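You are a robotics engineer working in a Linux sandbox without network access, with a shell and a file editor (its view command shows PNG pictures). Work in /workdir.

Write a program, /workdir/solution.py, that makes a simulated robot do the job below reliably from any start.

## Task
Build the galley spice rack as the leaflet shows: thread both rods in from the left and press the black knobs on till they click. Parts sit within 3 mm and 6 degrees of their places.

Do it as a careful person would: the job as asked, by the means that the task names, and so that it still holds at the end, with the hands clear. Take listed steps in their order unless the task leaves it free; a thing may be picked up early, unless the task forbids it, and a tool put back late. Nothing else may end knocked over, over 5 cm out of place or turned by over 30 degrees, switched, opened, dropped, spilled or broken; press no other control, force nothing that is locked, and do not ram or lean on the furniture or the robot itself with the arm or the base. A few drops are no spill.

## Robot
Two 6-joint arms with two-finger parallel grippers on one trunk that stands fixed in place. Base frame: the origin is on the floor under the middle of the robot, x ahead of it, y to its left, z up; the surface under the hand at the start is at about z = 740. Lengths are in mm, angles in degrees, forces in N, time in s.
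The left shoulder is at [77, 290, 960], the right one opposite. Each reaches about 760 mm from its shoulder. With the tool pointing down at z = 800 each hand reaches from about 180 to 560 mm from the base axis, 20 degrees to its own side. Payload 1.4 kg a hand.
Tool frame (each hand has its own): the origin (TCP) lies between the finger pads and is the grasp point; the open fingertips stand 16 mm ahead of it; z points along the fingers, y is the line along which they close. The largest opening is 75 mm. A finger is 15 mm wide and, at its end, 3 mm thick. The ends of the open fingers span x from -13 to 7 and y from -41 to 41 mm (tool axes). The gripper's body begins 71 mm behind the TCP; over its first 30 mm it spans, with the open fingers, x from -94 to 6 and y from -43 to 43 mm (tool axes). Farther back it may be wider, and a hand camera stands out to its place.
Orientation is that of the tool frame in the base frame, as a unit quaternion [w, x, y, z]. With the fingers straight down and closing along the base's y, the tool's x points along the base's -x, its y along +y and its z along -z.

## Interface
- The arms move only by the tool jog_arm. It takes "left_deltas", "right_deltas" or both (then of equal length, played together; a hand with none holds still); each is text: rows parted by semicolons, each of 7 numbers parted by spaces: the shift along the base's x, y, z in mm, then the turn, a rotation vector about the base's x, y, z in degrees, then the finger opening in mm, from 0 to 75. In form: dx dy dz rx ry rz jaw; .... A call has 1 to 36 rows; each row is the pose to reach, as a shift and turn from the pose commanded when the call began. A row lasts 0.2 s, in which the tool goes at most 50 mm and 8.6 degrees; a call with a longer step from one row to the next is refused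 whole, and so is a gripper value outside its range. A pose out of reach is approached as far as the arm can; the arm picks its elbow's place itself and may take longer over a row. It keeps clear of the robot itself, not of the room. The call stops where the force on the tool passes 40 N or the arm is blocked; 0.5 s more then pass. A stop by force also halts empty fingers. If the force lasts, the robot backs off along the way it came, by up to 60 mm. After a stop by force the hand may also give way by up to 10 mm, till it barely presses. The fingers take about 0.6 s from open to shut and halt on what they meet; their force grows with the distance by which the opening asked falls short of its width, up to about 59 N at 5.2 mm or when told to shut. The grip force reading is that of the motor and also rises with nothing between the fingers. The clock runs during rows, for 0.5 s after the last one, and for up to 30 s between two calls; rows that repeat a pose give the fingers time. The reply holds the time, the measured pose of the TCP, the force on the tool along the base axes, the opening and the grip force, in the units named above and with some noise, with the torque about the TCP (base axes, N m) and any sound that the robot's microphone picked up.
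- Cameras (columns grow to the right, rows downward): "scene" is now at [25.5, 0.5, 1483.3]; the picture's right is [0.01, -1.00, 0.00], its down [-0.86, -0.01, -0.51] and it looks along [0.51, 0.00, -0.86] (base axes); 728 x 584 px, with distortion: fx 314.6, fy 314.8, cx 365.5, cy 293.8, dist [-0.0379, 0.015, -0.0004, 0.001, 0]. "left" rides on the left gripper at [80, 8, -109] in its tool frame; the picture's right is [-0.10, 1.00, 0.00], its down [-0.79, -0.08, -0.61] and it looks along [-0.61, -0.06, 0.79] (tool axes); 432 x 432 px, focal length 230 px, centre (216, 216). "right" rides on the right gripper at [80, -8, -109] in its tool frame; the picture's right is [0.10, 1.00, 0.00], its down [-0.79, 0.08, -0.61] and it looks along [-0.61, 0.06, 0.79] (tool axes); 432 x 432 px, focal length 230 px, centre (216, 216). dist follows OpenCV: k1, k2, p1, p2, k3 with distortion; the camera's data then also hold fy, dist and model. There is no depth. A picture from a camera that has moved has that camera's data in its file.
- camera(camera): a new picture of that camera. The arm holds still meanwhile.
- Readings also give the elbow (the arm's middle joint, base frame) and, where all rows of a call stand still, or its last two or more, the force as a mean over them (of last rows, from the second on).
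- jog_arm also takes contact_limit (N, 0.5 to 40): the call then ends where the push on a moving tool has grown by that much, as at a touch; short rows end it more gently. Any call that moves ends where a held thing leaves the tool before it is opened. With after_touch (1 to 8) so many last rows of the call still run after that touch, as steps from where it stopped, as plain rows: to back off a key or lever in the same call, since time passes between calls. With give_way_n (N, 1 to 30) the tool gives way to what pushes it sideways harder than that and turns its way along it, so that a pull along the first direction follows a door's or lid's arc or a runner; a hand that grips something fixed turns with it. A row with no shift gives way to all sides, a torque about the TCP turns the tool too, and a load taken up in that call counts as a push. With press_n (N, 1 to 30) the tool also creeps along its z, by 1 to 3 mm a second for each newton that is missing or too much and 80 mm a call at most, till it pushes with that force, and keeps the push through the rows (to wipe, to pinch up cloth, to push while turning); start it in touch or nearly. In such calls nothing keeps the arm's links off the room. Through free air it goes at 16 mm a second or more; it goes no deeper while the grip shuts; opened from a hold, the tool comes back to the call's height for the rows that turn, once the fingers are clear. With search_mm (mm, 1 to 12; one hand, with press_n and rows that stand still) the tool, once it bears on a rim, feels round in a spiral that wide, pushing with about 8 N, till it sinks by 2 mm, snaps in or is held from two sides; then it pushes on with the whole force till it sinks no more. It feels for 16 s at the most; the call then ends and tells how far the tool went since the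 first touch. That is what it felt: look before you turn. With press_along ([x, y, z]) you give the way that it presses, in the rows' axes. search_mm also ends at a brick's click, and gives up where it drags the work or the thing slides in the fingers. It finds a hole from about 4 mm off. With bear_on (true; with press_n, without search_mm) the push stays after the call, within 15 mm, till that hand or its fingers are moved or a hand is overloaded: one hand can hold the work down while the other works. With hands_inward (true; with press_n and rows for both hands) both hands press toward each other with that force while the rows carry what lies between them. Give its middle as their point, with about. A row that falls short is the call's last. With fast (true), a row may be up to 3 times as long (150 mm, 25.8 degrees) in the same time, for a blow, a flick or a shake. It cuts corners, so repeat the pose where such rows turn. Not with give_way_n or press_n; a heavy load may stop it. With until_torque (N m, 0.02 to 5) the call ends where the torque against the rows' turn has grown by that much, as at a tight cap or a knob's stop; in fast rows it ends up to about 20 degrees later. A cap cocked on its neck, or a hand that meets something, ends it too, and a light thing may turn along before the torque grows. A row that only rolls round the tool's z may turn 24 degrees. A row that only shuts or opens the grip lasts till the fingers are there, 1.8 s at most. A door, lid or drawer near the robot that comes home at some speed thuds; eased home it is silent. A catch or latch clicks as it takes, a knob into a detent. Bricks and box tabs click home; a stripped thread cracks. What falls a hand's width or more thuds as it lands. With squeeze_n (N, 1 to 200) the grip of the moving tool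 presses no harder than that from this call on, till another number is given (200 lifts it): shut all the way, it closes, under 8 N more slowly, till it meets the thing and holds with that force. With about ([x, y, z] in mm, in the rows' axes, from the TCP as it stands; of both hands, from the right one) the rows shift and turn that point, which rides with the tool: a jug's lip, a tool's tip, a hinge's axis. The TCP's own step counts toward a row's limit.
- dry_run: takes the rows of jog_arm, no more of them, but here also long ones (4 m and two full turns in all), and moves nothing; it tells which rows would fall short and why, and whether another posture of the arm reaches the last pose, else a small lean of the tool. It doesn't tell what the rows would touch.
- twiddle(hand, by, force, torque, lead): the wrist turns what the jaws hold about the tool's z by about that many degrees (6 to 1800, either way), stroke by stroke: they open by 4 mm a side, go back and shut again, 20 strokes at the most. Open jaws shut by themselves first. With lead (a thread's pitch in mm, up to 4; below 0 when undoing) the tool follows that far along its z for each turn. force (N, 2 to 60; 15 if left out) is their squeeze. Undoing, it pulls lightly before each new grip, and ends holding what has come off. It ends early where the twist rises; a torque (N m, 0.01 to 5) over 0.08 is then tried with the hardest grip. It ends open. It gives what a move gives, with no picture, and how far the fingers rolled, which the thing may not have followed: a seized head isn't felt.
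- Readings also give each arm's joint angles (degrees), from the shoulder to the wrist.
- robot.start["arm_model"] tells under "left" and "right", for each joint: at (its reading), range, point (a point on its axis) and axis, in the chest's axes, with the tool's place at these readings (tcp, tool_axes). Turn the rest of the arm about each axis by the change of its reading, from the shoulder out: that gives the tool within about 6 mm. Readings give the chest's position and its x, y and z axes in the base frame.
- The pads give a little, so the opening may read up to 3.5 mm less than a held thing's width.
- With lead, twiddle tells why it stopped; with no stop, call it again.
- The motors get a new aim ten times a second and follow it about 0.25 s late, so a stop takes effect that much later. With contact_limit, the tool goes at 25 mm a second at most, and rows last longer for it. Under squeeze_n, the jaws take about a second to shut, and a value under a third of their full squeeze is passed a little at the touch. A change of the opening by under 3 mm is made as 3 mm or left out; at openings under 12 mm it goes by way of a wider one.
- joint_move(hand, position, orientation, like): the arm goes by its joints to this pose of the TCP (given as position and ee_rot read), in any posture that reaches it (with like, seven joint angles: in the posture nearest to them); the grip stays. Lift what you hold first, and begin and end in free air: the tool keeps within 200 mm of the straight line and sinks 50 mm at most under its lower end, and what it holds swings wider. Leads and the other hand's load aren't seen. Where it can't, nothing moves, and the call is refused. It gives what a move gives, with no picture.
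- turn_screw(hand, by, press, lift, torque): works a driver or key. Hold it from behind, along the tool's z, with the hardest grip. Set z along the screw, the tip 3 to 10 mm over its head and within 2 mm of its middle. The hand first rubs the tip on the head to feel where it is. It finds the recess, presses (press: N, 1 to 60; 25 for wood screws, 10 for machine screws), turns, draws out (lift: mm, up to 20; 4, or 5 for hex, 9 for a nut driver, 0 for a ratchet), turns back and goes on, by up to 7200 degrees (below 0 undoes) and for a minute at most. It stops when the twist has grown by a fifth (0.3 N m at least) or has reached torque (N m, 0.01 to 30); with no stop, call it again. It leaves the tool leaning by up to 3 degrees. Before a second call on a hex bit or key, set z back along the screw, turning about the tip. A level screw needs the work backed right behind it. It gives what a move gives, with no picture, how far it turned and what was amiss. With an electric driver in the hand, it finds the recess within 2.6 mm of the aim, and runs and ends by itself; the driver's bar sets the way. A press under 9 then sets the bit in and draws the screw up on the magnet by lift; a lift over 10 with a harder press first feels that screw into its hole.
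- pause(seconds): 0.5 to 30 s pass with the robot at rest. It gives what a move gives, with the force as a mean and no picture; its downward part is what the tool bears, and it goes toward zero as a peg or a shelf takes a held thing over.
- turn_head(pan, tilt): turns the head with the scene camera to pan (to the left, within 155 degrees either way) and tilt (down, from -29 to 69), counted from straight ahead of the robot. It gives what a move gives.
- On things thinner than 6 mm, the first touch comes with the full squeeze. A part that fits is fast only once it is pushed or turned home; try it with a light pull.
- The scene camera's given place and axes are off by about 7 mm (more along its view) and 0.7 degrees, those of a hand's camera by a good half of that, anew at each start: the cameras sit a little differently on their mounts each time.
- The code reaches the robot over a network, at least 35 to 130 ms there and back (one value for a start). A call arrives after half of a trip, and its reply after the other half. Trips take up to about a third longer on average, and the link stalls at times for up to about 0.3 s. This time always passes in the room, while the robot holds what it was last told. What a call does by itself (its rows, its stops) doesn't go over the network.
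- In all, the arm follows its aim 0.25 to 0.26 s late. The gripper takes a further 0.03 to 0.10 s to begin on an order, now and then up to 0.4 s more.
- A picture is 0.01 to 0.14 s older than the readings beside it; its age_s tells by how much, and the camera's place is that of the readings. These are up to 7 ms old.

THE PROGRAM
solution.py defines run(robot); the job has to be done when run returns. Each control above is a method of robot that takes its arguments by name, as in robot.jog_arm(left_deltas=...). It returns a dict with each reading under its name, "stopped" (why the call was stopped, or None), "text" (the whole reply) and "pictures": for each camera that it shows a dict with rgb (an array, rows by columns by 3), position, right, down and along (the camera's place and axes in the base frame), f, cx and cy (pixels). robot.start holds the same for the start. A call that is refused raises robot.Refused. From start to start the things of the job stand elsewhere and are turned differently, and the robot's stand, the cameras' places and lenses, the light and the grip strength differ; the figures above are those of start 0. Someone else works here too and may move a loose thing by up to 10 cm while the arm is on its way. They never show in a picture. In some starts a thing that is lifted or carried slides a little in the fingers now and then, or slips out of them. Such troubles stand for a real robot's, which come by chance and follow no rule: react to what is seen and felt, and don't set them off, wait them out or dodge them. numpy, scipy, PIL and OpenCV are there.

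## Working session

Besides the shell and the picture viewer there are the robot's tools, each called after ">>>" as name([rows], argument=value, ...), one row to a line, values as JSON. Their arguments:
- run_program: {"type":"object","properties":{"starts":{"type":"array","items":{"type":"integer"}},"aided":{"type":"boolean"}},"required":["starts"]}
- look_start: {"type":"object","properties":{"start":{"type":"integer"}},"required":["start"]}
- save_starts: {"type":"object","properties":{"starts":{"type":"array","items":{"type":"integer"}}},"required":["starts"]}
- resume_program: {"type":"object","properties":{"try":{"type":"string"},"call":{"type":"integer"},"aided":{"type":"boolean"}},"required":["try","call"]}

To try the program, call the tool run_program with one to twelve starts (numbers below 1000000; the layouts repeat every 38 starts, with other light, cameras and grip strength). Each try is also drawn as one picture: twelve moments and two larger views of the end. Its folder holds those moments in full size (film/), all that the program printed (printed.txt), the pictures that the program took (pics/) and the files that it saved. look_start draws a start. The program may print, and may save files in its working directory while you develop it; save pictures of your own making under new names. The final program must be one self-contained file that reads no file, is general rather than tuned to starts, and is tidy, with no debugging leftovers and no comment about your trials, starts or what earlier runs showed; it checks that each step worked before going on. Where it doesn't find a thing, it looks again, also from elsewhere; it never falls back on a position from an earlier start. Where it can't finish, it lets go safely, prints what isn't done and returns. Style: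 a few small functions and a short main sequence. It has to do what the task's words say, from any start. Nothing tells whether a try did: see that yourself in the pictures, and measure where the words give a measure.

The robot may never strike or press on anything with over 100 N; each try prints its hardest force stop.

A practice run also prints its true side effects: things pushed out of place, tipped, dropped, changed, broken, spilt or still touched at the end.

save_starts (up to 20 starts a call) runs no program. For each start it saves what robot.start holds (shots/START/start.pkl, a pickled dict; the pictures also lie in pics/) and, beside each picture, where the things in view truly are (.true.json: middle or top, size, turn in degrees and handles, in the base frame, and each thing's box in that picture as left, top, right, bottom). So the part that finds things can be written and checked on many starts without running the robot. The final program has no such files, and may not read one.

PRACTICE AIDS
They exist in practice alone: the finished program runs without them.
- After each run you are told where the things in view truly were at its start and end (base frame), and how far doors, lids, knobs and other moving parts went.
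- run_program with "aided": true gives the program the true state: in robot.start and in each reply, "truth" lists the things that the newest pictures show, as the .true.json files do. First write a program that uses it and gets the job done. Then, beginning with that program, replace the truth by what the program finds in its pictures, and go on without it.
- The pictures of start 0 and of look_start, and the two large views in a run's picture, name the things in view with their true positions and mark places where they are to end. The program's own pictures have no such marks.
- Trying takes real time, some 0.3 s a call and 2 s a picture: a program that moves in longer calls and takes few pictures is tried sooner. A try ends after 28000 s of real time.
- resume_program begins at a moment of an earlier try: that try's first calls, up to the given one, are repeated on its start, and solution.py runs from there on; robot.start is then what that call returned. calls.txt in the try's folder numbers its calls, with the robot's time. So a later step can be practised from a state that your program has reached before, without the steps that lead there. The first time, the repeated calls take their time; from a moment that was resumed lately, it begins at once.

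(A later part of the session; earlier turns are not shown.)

View /workdir/pics/m.png

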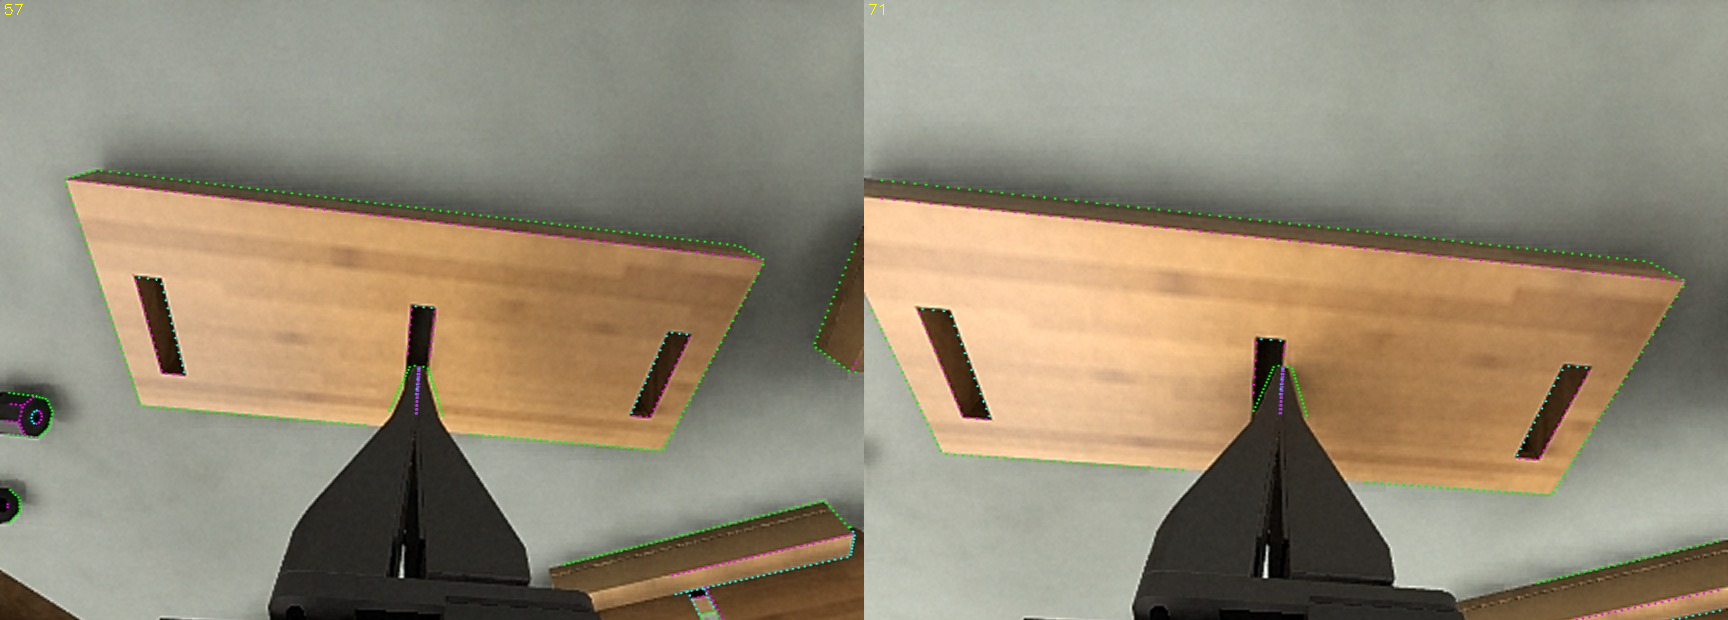

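>>> run_program(starts=[0,1,2], aided=true)

```text
start 0: the program ran to its end; ended at 87 s after 36 calls; force stops 0; side effects: none; picture: runs/013_start0/film.png
truly, at the start (base frame, mm): spice rack base middle [385.0, 5.0, 749.0], turned 62.0 degrees; rack upright middle [469.0, 289.0, 797.0], turned -104.0 degrees; rack upright middle [457.0, 239.0, 797.0], turned -104.0 degrees; rack upright middle [444.0, 188.0, 797.0], turned -104.0 degrees; rack back board middle [598.0, 96.0, 788.0], turned -89.0 degrees; guard rail rod middle [559.0, -191.0, 761.0], turned -72.0 degrees; guard rail rod middle [605.0, -177.0, 761.0], turned -72.0 degrees; rail end knob middle [353.0, -186.0, 750.0], turned 58.0 degrees; rail end knob middle [393.0, -256.0, 750.0], turned 80.0 degrees; upright holder middle [450.0, 241.0, 751.0], turned -104.0 degrees; rail rest middle [581.0, -182.0, 751.0], turned -72.0 degrees; back board holder middle [598.0, 96.0, 752.0], turned -89.0 degrees; power outlet middle [515.0, 380.0, 760.0], turned -90.0 degrees; battery gauge middle [430.0, 440.0, 759.0], turned -90.0 degrees; charging outlet middle [515.0, 450.0, 760.0], turned -90.0 degrees; dimmer knob middle [590.0, 380.0, 750.0], turned -90.0 degrees
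truly, at the end (base frame, mm): spice rack base middle [385.0, 5.0, 749.0], turned 62.0 degrees; rack upright middle [469.0, 289.0, 797.0], turned -104.0 degrees; rack upright middle [457.0, 239.0, 797.0], turned -104.0 degrees; rack upright middle [444.0, 188.0, 797.0], turned -104.0 degrees; rack back board middle [598.0, 96.0, 788.0], turned -89.0 degrees; guard rail rod middle [559.0, -191.0, 761.0], turned -72.0 degrees; guard rail rod middle [605.0, -177.0, 761.0], turned -72.0 degrees; rail end knob middle [353.0, -186.0, 750.0], turned 58.0 degrees; rail end knob middle [393.0, -256.0, 750.0], turned 80.0 degrees; power outlet middle [515.0, 380.0, 760.0], turned -90.0 degrees; dimmer knob middle [590.0, 380.0, 750.0], turned -90.0 degrees; upright holder middle [450.0, 241.0, 751.0], turned -104.0 degrees; charging outlet middle [515.0, 450.0, 760.0], turned -90.0 degrees; rail rest middle [581.0, -182.0, 751.0], turned -72.0 degrees; dimmer unit middle [590.0, 450.0, 762.0], turned -90.0 degrees; battery gauge middle [430.0, 440.0, 759.0], turned -90.0 degrees
r 230 tau [0.   3.74 5.52 0.36 0.04 0.01] 
  F [0.3  0.84 1.14 1.19 1.17 1.14] [0.49 0.79 1.23 1.28 1.08 0.99] 
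  bias [-0.14  0.   -0.61  0.4  -0.1  -0.17] [ 0.2   0.06  0.05 -0.35 -0.08  0.24]
    std mean [-0.1   0.28 -0.47  0.12  0.01 -0.1 ] [ 0.08 -0.46  0.24 -0.08  0.01 -0.03] half [ 0.    0.22 -0.29 -0.32 -0.51 -0.61] [-0.18  0.06  0.04 -0.09 -0.42 -0.22]
    x1.4 mean [ 0.05 -0.24 -0.15  0.1  -0.07 -0.08] [-0.04 -0.06 -0.34  0.11  0.14 -0.14] half [ 0.07 -0.05 -0.35 -0.23 -0.37 -0.42] [-0.2  -0.2  -0.26 -0.13 -0.3  -0.34]
    slow mean [-0.3   0.   -0.37  0.    0.03 -0.24] [ 0.09 -0.26 -0.1  -0.01  0.01 -0.02] half [-0.12 -0.1  -0.02 -0.03  0.01 -0.06] [-0.   -0.05 -0.06 -0.    0.01 -0.11]
    long mean [ 0.17 -0.2  -0.35 -0.04 -0.04  0.04] [-0.08 -0.23  0.1  -0.06  0.03 -0.14] half [ 0.12 -0.06 -0.13 -0.06 -0.22 -0.24] [-0.19  0.04  0.26  0.05 -0.18 -0.26]
r 350 tau [0.   7.28 5.46 0.5  0.04 0.01] 
  F [0.12 1.36 1.12 1.18 1.18 1.17] [0.39 1.3  1.19 1.32 1.13 0.95] 
  bias [ 0.05  0.18 -0.66  0.16 -0.12  0.07] [-0.11 -0.29 -0.09 -0.07 -0.04 -0.1 ]
r 470 tau [ 0.   10.67  5.77  0.63  0.04  0.01] 
  F [0.08 1.58 1.   1.26 1.12 1.21] [0.27 1.46 0.53 0.99 1.02 1.15] 
  bias [-0.17 -0.06 -0.59  0.17 -0.01  0.04] [-0.09  0.14 -0.76  0.2  -0.11 -0.18]
    std mean [ 0.05 -0.02 -0.64  0.07  0.02  0.05] [ 0.05 -0.29 -0.08 -0.16 -0.01  0.06] half [-0.07 -0.73  0.28  0.03 -0.43 -0.61] [-0.09 -0.96 -0.11 -0.2  -0.36 -0.38]
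    x1.4 mean [ 0.13 -0.5  -0.04 -0.06 -0.11  0.11] [ 0.03 -0.5  -0.17  0.08 -0.16 -0.05] half [ 0.1  -0.68 -0.29 -0.24 -0.36 -0.43] [ 0.15 -0.44  0.09 -0.24 -0.38 -0.2 ]
    slow mean [-0.01 -0.66 -0.31  0.09 -0.07 -0.03] [ 0.09 -0.34 -0.03 -0.11  0.01 -0.08] half [-0.01 -0.11 -0.2  -0.09 -0.03 -0.13] [ 0.   -0.24 -0.03  0.03  0.01 -0.05]
    long mean [-0.06 -0.02 -0.37  0.02 -0.03 -0.13] [-0.11 -0.21 -0.24  0.14 -0.06 -0.17] half [ 0.16 -0.36 -0.16  0.03 -0.4  -0.2 ] [-0.08 -0.74 -0.09 -0.16 -0.16 -0.27]

start 1: the program ran to its end; ended at 88 s after 36 calls; force stops 0; side effects: none; picture: runs/013_start1/film.png
truly, at the start (base frame, mm): spice rack base middle [413.0, -89.0, 749.0], turned 73.0 degrees; rack upright middle [420.0, 261.0, 797.0], turned -97.0 degrees; rack upright middle [413.0, 209.0, 797.0], turned -97.0 degrees; rack upright middle [407.0, 158.0, 797.0], turned -97.0 degrees; rack back board middle [551.0, 167.0, 788.0], turned -111.0 degrees; guard rail rod middle [549.0, -252.0, 761.0], turned -97.0 degrees; guard rail rod middle [597.0, -258.0, 761.0], turned -97.0 degrees; rail end knob middle [406.0, -278.0, 750.0], turned 90.0 degrees; rail end knob middle [465.0, -295.0, 750.0], turned 70.0 degrees; upright holder middle [407.0, 210.0, 751.0], turned -97.0 degrees; back board holder middle [551.0, 167.0, 752.0], turned -111.0 degrees; rail rest middle [574.0, -252.0, 751.0], turned -97.0 degrees; power outlet middle [515.0, 330.0, 760.0], turned -90.0 degrees; battery gauge middle [430.0, 390.0, 759.0], turned -90.0 degrees; charging outlet middle [515.0, 400.0, 760.0], turned -90.0 degrees; dimmer knob middle [590.0, 330.0, 750.0], turned -90.0 degrees
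truly, at the end (base frame, mm): spice rack base middle [413.0, -89.0, 749.0], turned 73.0 degrees; rack upright middle [420.0, 261.0, 797.0], turned -97.0 degrees; rack upright middle [413.0, 209.0, 797.0], turned -97.0 degrees; rack upright middle [407.0, 158.0, 797.0], turned -97.0 degrees; rack back board middle [551.0, 167.0, 788.0], turned -111.0 degrees; guard rail rod middle [549.0, -252.0, 761.0], turned -97.0 degrees; guard rail rod middle [597.0, -258.0, 761.0], turned -97.0 degrees; rail end knob middle [406.0, -278.0, 750.0], turned 90.0 degrees; rail end knob middle [465.0, -295.0, 750.0], turned 70.0 degrees; power outlet middle [515.0, 330.0, 760.0], turned -90.0 degrees; dimmer knob middle [590.0, 330.0, 750.0], turned -90.0 degrees; charging outlet middle [515.0, 400.0, 760.0], turned -90.0 degrees; rail rest middle [574.0, -252.0, 751.0], turned -97.0 degrees; dimmer unit middle [590.0, 400.0, 762.0], turned -90.0 degrees; battery gauge middle [430.0, 390.0, 759.0], turned -90.0 degrees; back board holder middle [551.0, 167.0, 752.0], turned -111.0 degrees
r 230 tau [0.   3.8  5.51 0.35 0.04 0.01] 
  F [0.5  0.91 1.26 1.33 1.06 1.16] [0.38 0.75 1.06 1.09 1.1  0.88] 
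  bias [-0.12 -0.24 -0.33  0.26  0.04 -0.08] [-0.02 -0.06 -0.11 -0.    0.07 -0.09]
    std mean [ 0.31 -0.1   0.09 -0.23 -0.17  0.24] [-0.04 -0.1  -0.14 -0.06  0.13 -0.03] half [-0.21 -0.11 -0.43 -0.3  -0.41 -0.41] [-0.43 -0.02 -0.31 -0.13 -0.38 -0.58]
    x1.4 mean [-0.27  0.12 -0.26 -0.1   0.04 -0.33] [-0.25 -0.15 -0.25 -0.01  0.18 -0.29] half [-0.04 -0.19 -0.46 -0.14 -0.31 -0.24] [-0.15 -0.21 -0.51 -0.14 -0.32 -0.24]
    slow mean [-0.14 -0.24  0.07 -0.19 -0.05 -0.09] [-0.07 -0.38 -0.23  0.14  0.16 -0.22] half [ 0.19  0.1   0.19  0.09 -0.08  0.13] [-0.07 -0.1  -0.18  0.04  0.01 -0.13]
    long mean [-0.14 -0.23 -0.27 -0.1   0.01 -0.25] [-0.2  -0.4   0.2   0.02  0.1  -0.2 ] half [-0.07  0.23  0.03 -0.07 -0.21 -0.09] [-0.14 -0.06  0.09  0.08 -0.26 -0.16]
r 350 tau [0.   7.33 5.48 0.5  0.04 0.01] 
  F [0.17 1.19 1.06 1.09 1.09 0.89] [0.31 1.37 1.16 1.05 0.99 0.9 ] 
  bias [ 0.32 -0.24 -0.28  0.12 -0.18  0.2 ] [ 0.1  -0.21 -0.43  0.11  0.03  0.01]
r 470 tau [ 0.   10.76  5.78  0.63  0.04  0.01] 
  F [-0.02  1.92  1.54  1.43  1.11  0.88] [0.34 1.94 1.76 1.6  0.94 1.21] 
  bias [-0.1  -0.35 -0.03  0.03  0.03 -0.06] [-0.11  0.04 -0.44  0.12  0.17 -0.04]
    std mean [ 0.07 -0.38 -0.2  -0.14 -0.1   0.06] [ 0.12 -0.41 -0.09 -0.03  0.03  0.07] half [-0.08 -1.13 -0.12 -0.21 -0.33 -0.49] [-0.14 -0.99 -0.24 -0.19 -0.39 -0.5 ]
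    x1.4 mean [-0.02 -0.35  0.   -0.24 -0.12 -0.04] [-0.06 -0.54 -0.22 -0.01  0.04 -0.11] half [-0.   -0.77  0.12  0.02 -0.32 -0.29] [ 0.04 -0.85 -0.31 -0.06 -0.41 -0.32]
    slow mean [-0.06 -0.66  0.8  -0.62 -0.05 -0.07] [-0.05 -0.13 -0.49 -0.05 -0.09 -0.  ] half [ 0.06 -0.21  0.1   0.13  0.05 -0.05] [ 0.12 -0.11  0.15  0.14 -0.14  0.04]
    long mean [-0.09 -0.43 -0.28  0.05 -0.05 -0.04] [-0.09 -0.3  -0.39  0.14 -0.01 -0.15] half [ 0.13 -0.58  0.22  0.11 -0.29 -0.21] [-0.08 -0.5   0.22  0.02 -0.21 -0.29]

start 2: the program ran to its end; ended at 87 s after 36 calls; force stops 0; side effects: none; picture: runs/013_start2/film.png
truly, at the start (base frame, mm): spice rack base middle [447.0, -133.0, 749.0], turned 174.0 degrees; rack upright middle [479.0, 189.0, 797.0], turned -81.0 degrees; rack upright middle [487.0, 138.0, 797.0], turned -81.0 degrees; rack upright middle [496.0, 87.0, 797.0], turned -81.0 degrees; rack back board middle [691.0, 105.0, 788.0], turned -80.0 degrees; guard rail rod middle [645.0, -228.0, 761.0], turned -105.0 degrees; guard rail rod middle [691.0, -240.0, 761.0], turned -105.0 degrees; rail end knob middle [430.0, -229.0, 750.0], turned 53.0 degrees; rail end knob middle [443.0, -320.0, 750.0], turned 81.0 degrees; battery gauge middle [530.0, 340.0, 759.0], turned -90.0 degrees; switch panel middle [570.0, 535.0, 765.0], turned -90.0 degrees; charging outlet middle [615.0, 350.0, 760.0], turned -90.0 degrees; upright holder middle [480.0, 137.0, 751.0], turned -81.0 degrees; power outlet middle [615.0, 280.0, 760.0], turned -90.0 degrees; rail rest middle [668.0, -231.0, 751.0], turned -105.0 degrees
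truly, at the end (base frame, mm): spice rack base middle [447.0, -133.0, 749.0], turned 174.0 degrees; rack upright middle [479.0, 189.0, 797.0], turned -81.0 degrees; rack upright middle [487.0, 138.0, 797.0], turned -81.0 degrees; rack upright middle [496.0, 87.0, 797.0], turned -81.0 degrees; rack back board middle [691.0, 105.0, 788.0], turned -80.0 degrees; guard rail rod middle [645.0, -228.0, 761.0], turned -105.0 degrees; guard rail rod middle [691.0, -240.0, 761.0], turned -105.0 degrees; rail end knob middle [430.0, -229.0, 750.0], turned 53.0 degrees; rail end knob middle [443.0, -320.0, 750.0], turned 81.0 degrees; battery gauge middle [530.0, 340.0, 759.0], turned -90.0 degrees; charging outlet middle [615.0, 350.0, 760.0], turned -90.0 degrees; power outlet middle [615.0, 280.0, 760.0], turned -90.0 degrees; dimmer unit middle [690.0, 350.0, 762.0], turned -90.0 degrees; dimmer knob middle [690.0, 280.0, 750.0], turned -90.0 degrees; rail rest middle [668.0, -231.0, 751.0], turned -105.0 degrees; upright holder middle [480.0, 137.0, 751.0], turned -81.0 degrees
r 230 tau [0.   3.75 5.52 0.36 0.04 0.01] 
  F [0.26 0.81 1.12 1.25 0.96 0.86] [0.42 0.66 0.95 1.14 0.93 1.11] 
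  bias [ 0.03 -0.03 -0.18  0.01 -0.02  0.12] [ 0.03 -0.24  0.05 -0.13  0.15  0.06]
    std mean [-0.04  0.   -0.2  -0.04 -0.07  0.07] [ 0.03  0.03 -0.19 -0.14  0.13 -0.07] half [-0.09 -0.26 -0.62 -0.35 -0.26 -0.23] [-0.21 -0.07 -0.5  -0.38 -0.29 -0.46]
    x1.4 mean [ 0.08 -0.12 -0.09 -0.1   0.04  0.03] [ 0.19 -0.21 -0.06 -0.15  0.05  0.08] half [-0.02  0.14 -0.32 -0.27 -0.26 -0.21] [-0.01  0.01 -0.45 -0.3  -0.26 -0.38]
    slow mean [ 0.06 -0.09 -0.18 -0.03 -0.08  0.05] [-0.01 -0.31 -0.03 -0.08  0.02 -0.07] half [-0.13  0.09  0.1  -0.05  0.07 -0.01] [ 0.04  0.1  -0.    0.08 -0.01 -0.02]
    long mean [ 0.11 -0.18  0.19 -0.19 -0.07 -0.02] [-0.04 -0.3   0.27 -0.28 -0.03 -0.15] half [ 0.01  0.03 -0.01 -0.09 -0.17 -0.12] [ 0.06 -0.04 -0.08 -0.22 -0.14 -0.3 ]
r 350 tau [0.   7.3  5.47 0.49 0.04 0.01] 
  F [0.16 1.17 1.1  1.27 0.93 0.98] [0.23 1.31 1.18 1.31 1.06 0.88] 
  bias [ 0.01 -0.08 -0.24 -0.08 -0.05 -0.16] [-0.04 -0.23 -0.14 -0.15  0.13 -0.13]
r 470 tau [ 0.   10.68  5.77  0.62  0.04  0.01] 
  F [0.03 1.76 1.05 1.3  0.95 1.12] [0.1  1.72 1.13 1.21 1.02 1.  ] 
  bias [ 0.05 -0.14 -0.36  0.08 -0.13  0.01] [ 0.   -0.37  0.02 -0.07  0.03 -0.04]
    std mean [-0.   -0.26 -0.34 -0.01 -0.01 -0.  ] [ 0.09 -0.34 -0.1  -0.15 -0.06 -0.03] half [ 0.08 -0.92 -0.46 -0.29 -0.32 -0.32] [ 0.08 -1.06 -0.43 -0.36 -0.34 -0.32]
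    x1.4 mean [ 0.04 -0.4  -0.22 -0.03 -0.08  0.02] [ 0.01 -0.58  0.25 -0.32  0.03 -0.09] half [ 0.11 -0.73 -0.05 -0.14 -0.07 -0.14] [ 0.06 -0.72 -0.28 -0.25 -0.19 -0.2 ]
    slow mean [ 0.01 -0.42 -0.09  0.03 -0.02  0.06] [ 0.01 -0.62  0.05 -0.21 -0.03 -0.05] half [-0.11 -0.07  0.15  0.03  0.14 -0.03] [ 0.   -0.16  0.23  0.16  0.05  0.07]
    long mean [ 0.02 -0.6  -0.04 -0.07 -0.09  0.06] [-0.02 -0.51 -0.09 -0.12 -0.02 -0.14] half [ 0.12 -0.52  0.03 -0.09 -0.19 -0.09] [ 0.13 -0.45  0.12 -0.07 -0.16 -0.13]
```

```bash
cd /workdir; ls; wc -l src/* dev/*.py; cat mk.sh
```

```text
dev
mk.sh
old
pics
runs
shots
solution.py
src
start0
tab.py
  144 src/a_core.py
  160 src/b_shapes.py
  160 src/c_look.py
  145 src/d_belief.py
   79 src/e_match.py
  109 src/f_world.py
  199 src/g_hand.py
  111 src/h_survey.py
   63 dev/ba.py
   57 dev/cal.py
   10 dev/crop.py
   63 dev/dv.py
    7 dev/e1.py
   13 dev/e2.py
   15 dev/e3.py
   27 dev/ex1.py
   36 dev/ex2.py
   20 dev/ex3.py
   37 dev/ex4.py
   37 dev/exlib.py
   14 dev/grid.py
   37 dev/kcal.py
   30 dev/kcal2.py
   29 dev/kin.py
   19 dev/ld.py
   12 dev/mont.py
   46 dev/off.py
   12 dev/ov.py
   50 dev/par.py
   27 dev/plotlay.py
   18 dev/t1.py
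   30 dev/t2.py
 1816 total
#!/bin/bash
cd /workdir; cat src/[a-y]_*.py dev/dv.py $1 > solution.py
```

```bash
cd /workdir; cat src/a_core.py src/b_shapes.py
```

```text
"""Builds the galley spice rack: base, three uprights, back board, two rods, two knobs."""
import functools
import itertools

import cv2
import numpy as np
from scipy.linalg import block_diag
from scipy.spatial import ConvexHull, cKDTree
from scipy.spatial.transform import Rotation

TABLE = 740.0
EX, EY, EZ = np.eye(3)


class Trouble(Exception):
    """A step did not work out."""


# ---------------------------------------------------------------- poses (4 x 4, mm, degrees)

def unit(v):
    return np.asarray(v, float) / (np.linalg.norm(v, axis=-1, keepdims=True) + 1e-12)


def shift(*v):
    T = np.eye(4)
    T[:3, 3] = np.ravel(v)
    return T


def turn(*v):
    T = np.eye(4)
    T[:3, :3] = cv2.Rodrigues(np.radians(np.ravel(v).astype(float)))[0]
    return T


def frame(x, y, z, origin):
    T = np.eye(4)
    T[:3] = np.column_stack([x, y, z, origin])
    return T


def inv(T):
    out = np.eye(4)
    out[:3, :3] = T[:3, :3].T
    out[:3, 3] = -T[:3, 3] @ T[:3, :3]
    return out


def carry(T, points):
    return np.asarray(points, float) @ T[:3, :3].T + T[:3, 3]


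def rotvec(T):
    return np.degrees(Rotation.from_matrix(T[:3, :3]).as_rotvec())


def nudge(step):
    return shift(step[:3]) @ turn(step[3:])


def step_of(T):
    return np.r_[T[:3, 3], rotvec(T)]


def twists(T):
    """Shifts along and turns about the axes of a frame, as motions about the base's origin (6 x 6)."""
    R = T[:3, :3]
    return np.block([[R, np.cross(T[:3, 3], R.T).T * np.pi / 180], [np.zeros((3, 3)), R]])


def gap(A, B):
    """Shift and turn, in base axes, that lead from pose A to pose B."""
    return np.r_[B[:3, 3] - A[:3, 3], rotvec(B[:3, :3] @ A[:3, :3].T)]


def moved(T, step):
    """The pose after a shift and a turn about its own origin, both in base axes."""
    out = turn(step[3:6]) @ T
    out[:3, 3] = T[:3, 3] + step[:3]
    return out


def heading(T):
    return np.degrees(np.arctan2(T[1, 0], T[0, 0]))


def wrap(angle):
    return (angle + 180) % 360 - 180


def standing(x, y, yaw, z=TABLE):
    return shift(x, y, z) @ turn(0, 0, yaw)


def hand_down(point, yaw=0.0, pitch=0.0, roll=0.0):
    """Tool pose with the fingers down; pitch leans them away from the camera's side."""
    return shift(point) @ turn(0, 0, yaw) @ turn(0, -pitch, 0) @ turn(roll, 0, 0) @ turn(0, 180, 0)


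# ---------------------------------------------------------------- kinematics

SIDES = {"left": 1, "right": -1}
LINKS = np.array([[0, 0, 0], [20, 0, 0], [0, 0, 264], [245, 0, 60], [74, 0, 0], [0, 0, 0]], float)
AXES = np.array([EZ, EY, EY, EY, EZ, EX])
FLANGE = frame(-EZ, EY, EX, [166.3, 0, -44])
LOWEST = np.array([-120, -88, -62, -88, -88, -118])
HIGHEST = np.array([120, 118, 85, 88, 88, 118])
MASSES = np.array([0, 1.5, 1.0, 0.45, 0.4, 0.75])
CENTRES = np.array([[0, 0, 0], [0, 0, 132], [122, 0, 30], [50, 0, 20], [20, 0, 0], [80, 0, -15]])


def chain(side, q):
    """Frames of the six joints, then of the tool."""
    T, frames = shift(60, 300 * side, 960), []
    for link, axis, angle in zip(LINKS, AXES, q):
        T = T @ shift(link) @ turn(axis * angle)
        frames.append(T)
    return frames + [T @ FLANGE]


def joints_for(side, T):
    """Joint angles for a tool pose, or None where it is beyond the arm's length."""
    wrist = T @ inv(FLANGE)
    x, y, z = wrist[:3, 3] - [60, 300 * side, 960]
    swing = np.arctan2(y, x)
    M = (turn(0, 0, -np.degrees(swing)) @ wrist)[:3, :3]
    slope = np.arctan2(-M[2, 0], M[0, 0])
    out, up = np.hypot(x, y) - 20 - 74 * np.cos(slope), z + 74 * np.sin(slope)
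    span, fore = np.hypot(out, up), np.hypot(245, 60)
    if not 20 < span < 264 + fore:
        return None
    shoulder = np.arctan2(out, up) - np.arccos((264 ** 2 + span ** 2 - fore ** 2) / (528 * span))
    forearm = np.arctan2(264 * np.cos(shoulder) - up, out - 264 * np.sin(shoulder)) + np.arctan2(60, 245)
    return wrap(np.degrees([swing, shoulder, forearm - shoulder, slope - forearm,
                            np.arcsin(np.clip(M[1, 0], -1, 1)), np.arctan2(-M[1, 2], M[1, 1])]))


def weight_torques(frames):
    """What the arm's own weight puts on each joint, in N m."""
    frames = np.array(frames[:6])
    moments = np.einsum("kij,kj->ki", frames, np.c_[CENTRES, np.ones(6)])[:, :3] * MASSES[:, None]
    levers = moments[::-1].cumsum(0)[::-1] - frames[:, :3, 3] * MASSES[::-1].cumsum()[::-1, None]
    return (np.cross(levers, -9.81e-3 * EZ) * np.einsum("kij,kj->ki", frames[:, :3, :3], AXES)).sum(1)


# ---------------------------------------------------------------- shapes of the parts

ALONG_X = frame(EY, EZ, EX, [0, 0, 0])
ALONG_Y = frame(EX, EZ, -EY, [0, 0, 0])
SLOTS = (-100, 0, 100)


def oblong(u0, u1, v0, v1):
    return [(u0, v0), (u1, v0), (u1, v1), (u0, v1)]


def ring(radius, u=0.0, v=0.0, n=24):
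    a = (np.arange(n) + 0.5) * 2 * np.pi / n
    return np.c_[u + radius * np.cos(a), v + radius * np.sin(a)]


def raised(outline, level, T=np.eye(4)):
    return carry(T, np.c_[outline, np.full(len(outline), level)])


def spanned(corners):
    """Points on the lines between the corners of a block."""
    return np.vstack([np.linspace(a, b, 6)[1:-1] for a, b in itertools.combinations(corners, 2)])


class Shape:
    """Sample points on a thing's edges, and convex blocks that fill it."""

    def __init__(self, stuff, spacing=3.0):
        self.stuff, self.spacing = stuff, spacing
        self.rows, self.blocks = [], []

    def edge(self, a, b, face1, face2, smooth=False):
        length = np.linalg.norm(b - a)
        n = max(1, int(round(length / self.spacing)))
        for k in range(n):
            self.rows.append([*(a + (b - a) * (k + 0.5) / n), *unit(b - a), *face1, *face2, length / n, smooth])

    def loft(self, low, high, axis, ends, sides):
        """The edges of a solid between two outlines (anticlockwise; clockwise for a hole)."""
        faces = unit(np.cross(np.roll(low, -1, 0) - low, high - low))
        for k, face in enumerate(faces):
            after = (k + 1) % len(faces)
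            if ends[0]:
                self.edge(low[k], low[after], -axis, face)
            if ends[1]:
                self.edge(high[k], high[after], axis, face)
            if sides:
                self.edge(low[k], high[k], faces[k - 1], face, sides == "smooth")
        return self

    def prism(self, outline, lo, hi, T=np.eye(4), ends=(1, 1), sides="sharp", pieces=None):
        for piece in [outline] if pieces is None else pieces:
            self.block(np.r_[raised(piece, lo, T), raised(piece, hi, T)])
        return self.loft(raised(outline, lo, T), raised(outline, hi, T), T[:3, 2], ends, sides)

    def hole(self, outline, lo, hi, T=np.eye(4), ends=(1, 1)):
        return self.prism(outline[::-1], lo, hi, T, ends, sides=None, pieces=[])

    def block(self, corners):
        hull = ConvexHull(corners)
        self.blocks.append((np.unique(hull.equations.round(5), axis=0), hull.points[hull.vertices]))
        return self

    def box(self, *ranges):
        return self.block(list(itertools.product(*ranges)))

    def done(self):
        rows = np.array(self.rows).reshape(-1, 14)
        self.points, self.tangents, self.face1, self.face2 = (rows[:, k:k + 3] for k in (0, 3, 6, 9))
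        self.lengths, self.smooth = rows[:, 12], rows[:, 13] > 0
        self.corners = np.vstack([corners for _, corners in self.blocks])
        self.low, self.high = self.corners.min(0), self.corners.max(0)
        self.middle = (self.low + self.high) / 2
        self.probes = np.vstack([self.corners, self.points[::3]] + [spanned(c) for _, c in self.blocks if not self.rows])
        return self


def base_shape():
    """x along it, y toward its back, origin under its middle."""
    shape = Shape("wood").prism(oblong(-118, 118, -44, 44), 0, 18)
    for x in SLOTS:
        shape.hole(oblong(x - 4.5, x + 4.5, -26, 14), 0, 18, ends=(0, 1))
    return shape.done()


def upright_shape():
    """Axes as the base's, origin at the height of its shoulders."""
    front = [(24.2, 82), (23, 85), (-29, 85), (-41, 73)]
    back = [(41, 0), (41, 85), (33, 85), (31.8, 82)]
    outline = [(-41, 0), (-26, 0), (-26, -16), (14, -16), (14, 0), *back, (31.8, 45), (24.2, 45), *front]
    pieces = [[(-41, 0), (24.2, 0), *front], oblong(0, 41, 0, 45), [(31.8, 0), *back], oblong(-26, 14, -16, 5)]
    shape = Shape("wood").prism(outline, -4.5, 4.5, ALONG_X, pieces=pieces)
    for z in (28, 60):
        shape.hole(ring(5.5, -28, z, 16), -4.5, 4.5, ALONG_X)
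    return shape.done()


def board_shape():
    notch = [(-7.1, 0), (-5.1, 4), (-5.1, 45), (5.1, 45), (5.1, 4), (7.1, 0)]
    outline = [(-118, 0), *[(x + u, v) for x in SLOTS for u, v in notch], (118, 0), (118, 85), (-118, 85)]
    tabs = [(-118, -105.1), (-94.9, -5.1), (5.1, 94.9), (105.1, 118)]
    pieces = [oblong(-118, 118, 45, 85)] + [oblong(a, b, 0, 85) for a, b in tabs]
    return Shape("wood").prism(outline, -3.5, 3.5, ALONG_Y, pieces=pieces).done()


def rod_shape():
    """x from the head to the tip, origin in its middle."""
    shape = Shape("steel").prism(ring(9), -113.5, -108.5, ALONG_X, sides="smooth")
    shape.prism(ring(4.8), -108.5, 102, ALONG_X, ends=(0, 1), sides="smooth")
    shape.prism(ring(2.8), 102, 111, ALONG_X, ends=(0, 0), sides="smooth")
    return shape.prism(ring(1.5, n=12), 111, 113.5, ALONG_X, ends=(0, 1), sides=None).done()


def knob_shape():
    """x out of its bore, origin in its middle."""
    shape = Shape("black", 2.0).prism(ring(10.1, n=8), -10, 10, ALONG_X)
    return shape.hole(ring(3.2, n=12), -10, 10, ALONG_X, ends=(0, 1)).done()


def grooved(shape, half, height, grooves, floor, lo, hi):
    """Adds a bar along x with grooves (from y, to y) in its top."""
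    top = [p for a, b in grooves[::-1] for p in ((b, height), (b, floor), (a, floor), (a, height))]
    walls = np.reshape([-half, *np.ravel(grooves), half], (-1, 2))
    pieces = [oblong(-half, half, 0, floor)] + [oblong(a, b, 0, height) for a, b in walls]
    return shape.prism([(-half, 0), (half, 0), (half, height), *top, (-half, height)], lo, hi, ALONG_X, pieces=pieces)


def rest_shape():
    shape = Shape("wood").prism(oblong(-15, 15, 0, 6), -65, 65, ALONG_X, ends=(0, 0))
    for x in (-70, 70):
        grooved(shape, 40, 22, [(-30, -18), (18, 30)], 16, x - 5, x + 5)
    return shape.done()


FINGER = [(-64, -60, 28), (-50, -48, 23.8), (-11, -25.8, 7.6), (16, -6.8, 2.8)]


@functools.lru_cache(None)
def gripper_shape(opening):
    """In tool axes. FINGER lists sections of a finger: z, x of its back edge, thickness."""
    shape = Shape("black", 2.0)
    for side in (-1, 1):
        cuts = [raised(oblong(x, 6.8, *sorted([side * opening / 2, side * (opening / 2 + t)])), z) for z, x, t in FINGER]
        for low, high in zip(cuts, cuts[1:]):
            shape.block(np.r_[low, high])
        shape.loft(cuts[2], cuts[3], EZ, (0, 1), "sharp")
    half = max(48, opening / 2 + 30)
    return shape.box((-94, 9), (-half, half), (-101, -62)).box((-80, 5), (-38, 38), (-200, -101)).done()


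BASE, UPRIGHT, BOARD, ROD, KNOB = base_shape(), upright_shape(), board_shape(), rod_shape(), knob_shape()
UPRIGHT_HOLDER = Shape("wood").prism(oblong(-75, 75, -30, 30), 0, 23).done()
BOARD_HOLDER = grooved(Shape("wood"), 25, 24, [(-4.5, 4.5)], 6, -80, 80).done()
ROD_REST = rest_shape()
CAMERA = Shape("black").box((-25, 25), (-25, 60), (-32, 4)).done()
WRIST = Shape("black").box((-35, 105), (-38, 38), (-38, 45)).done()
FOREARM = Shape("black").box((0, 250), (-38, 38), (10, 95)).done()
```

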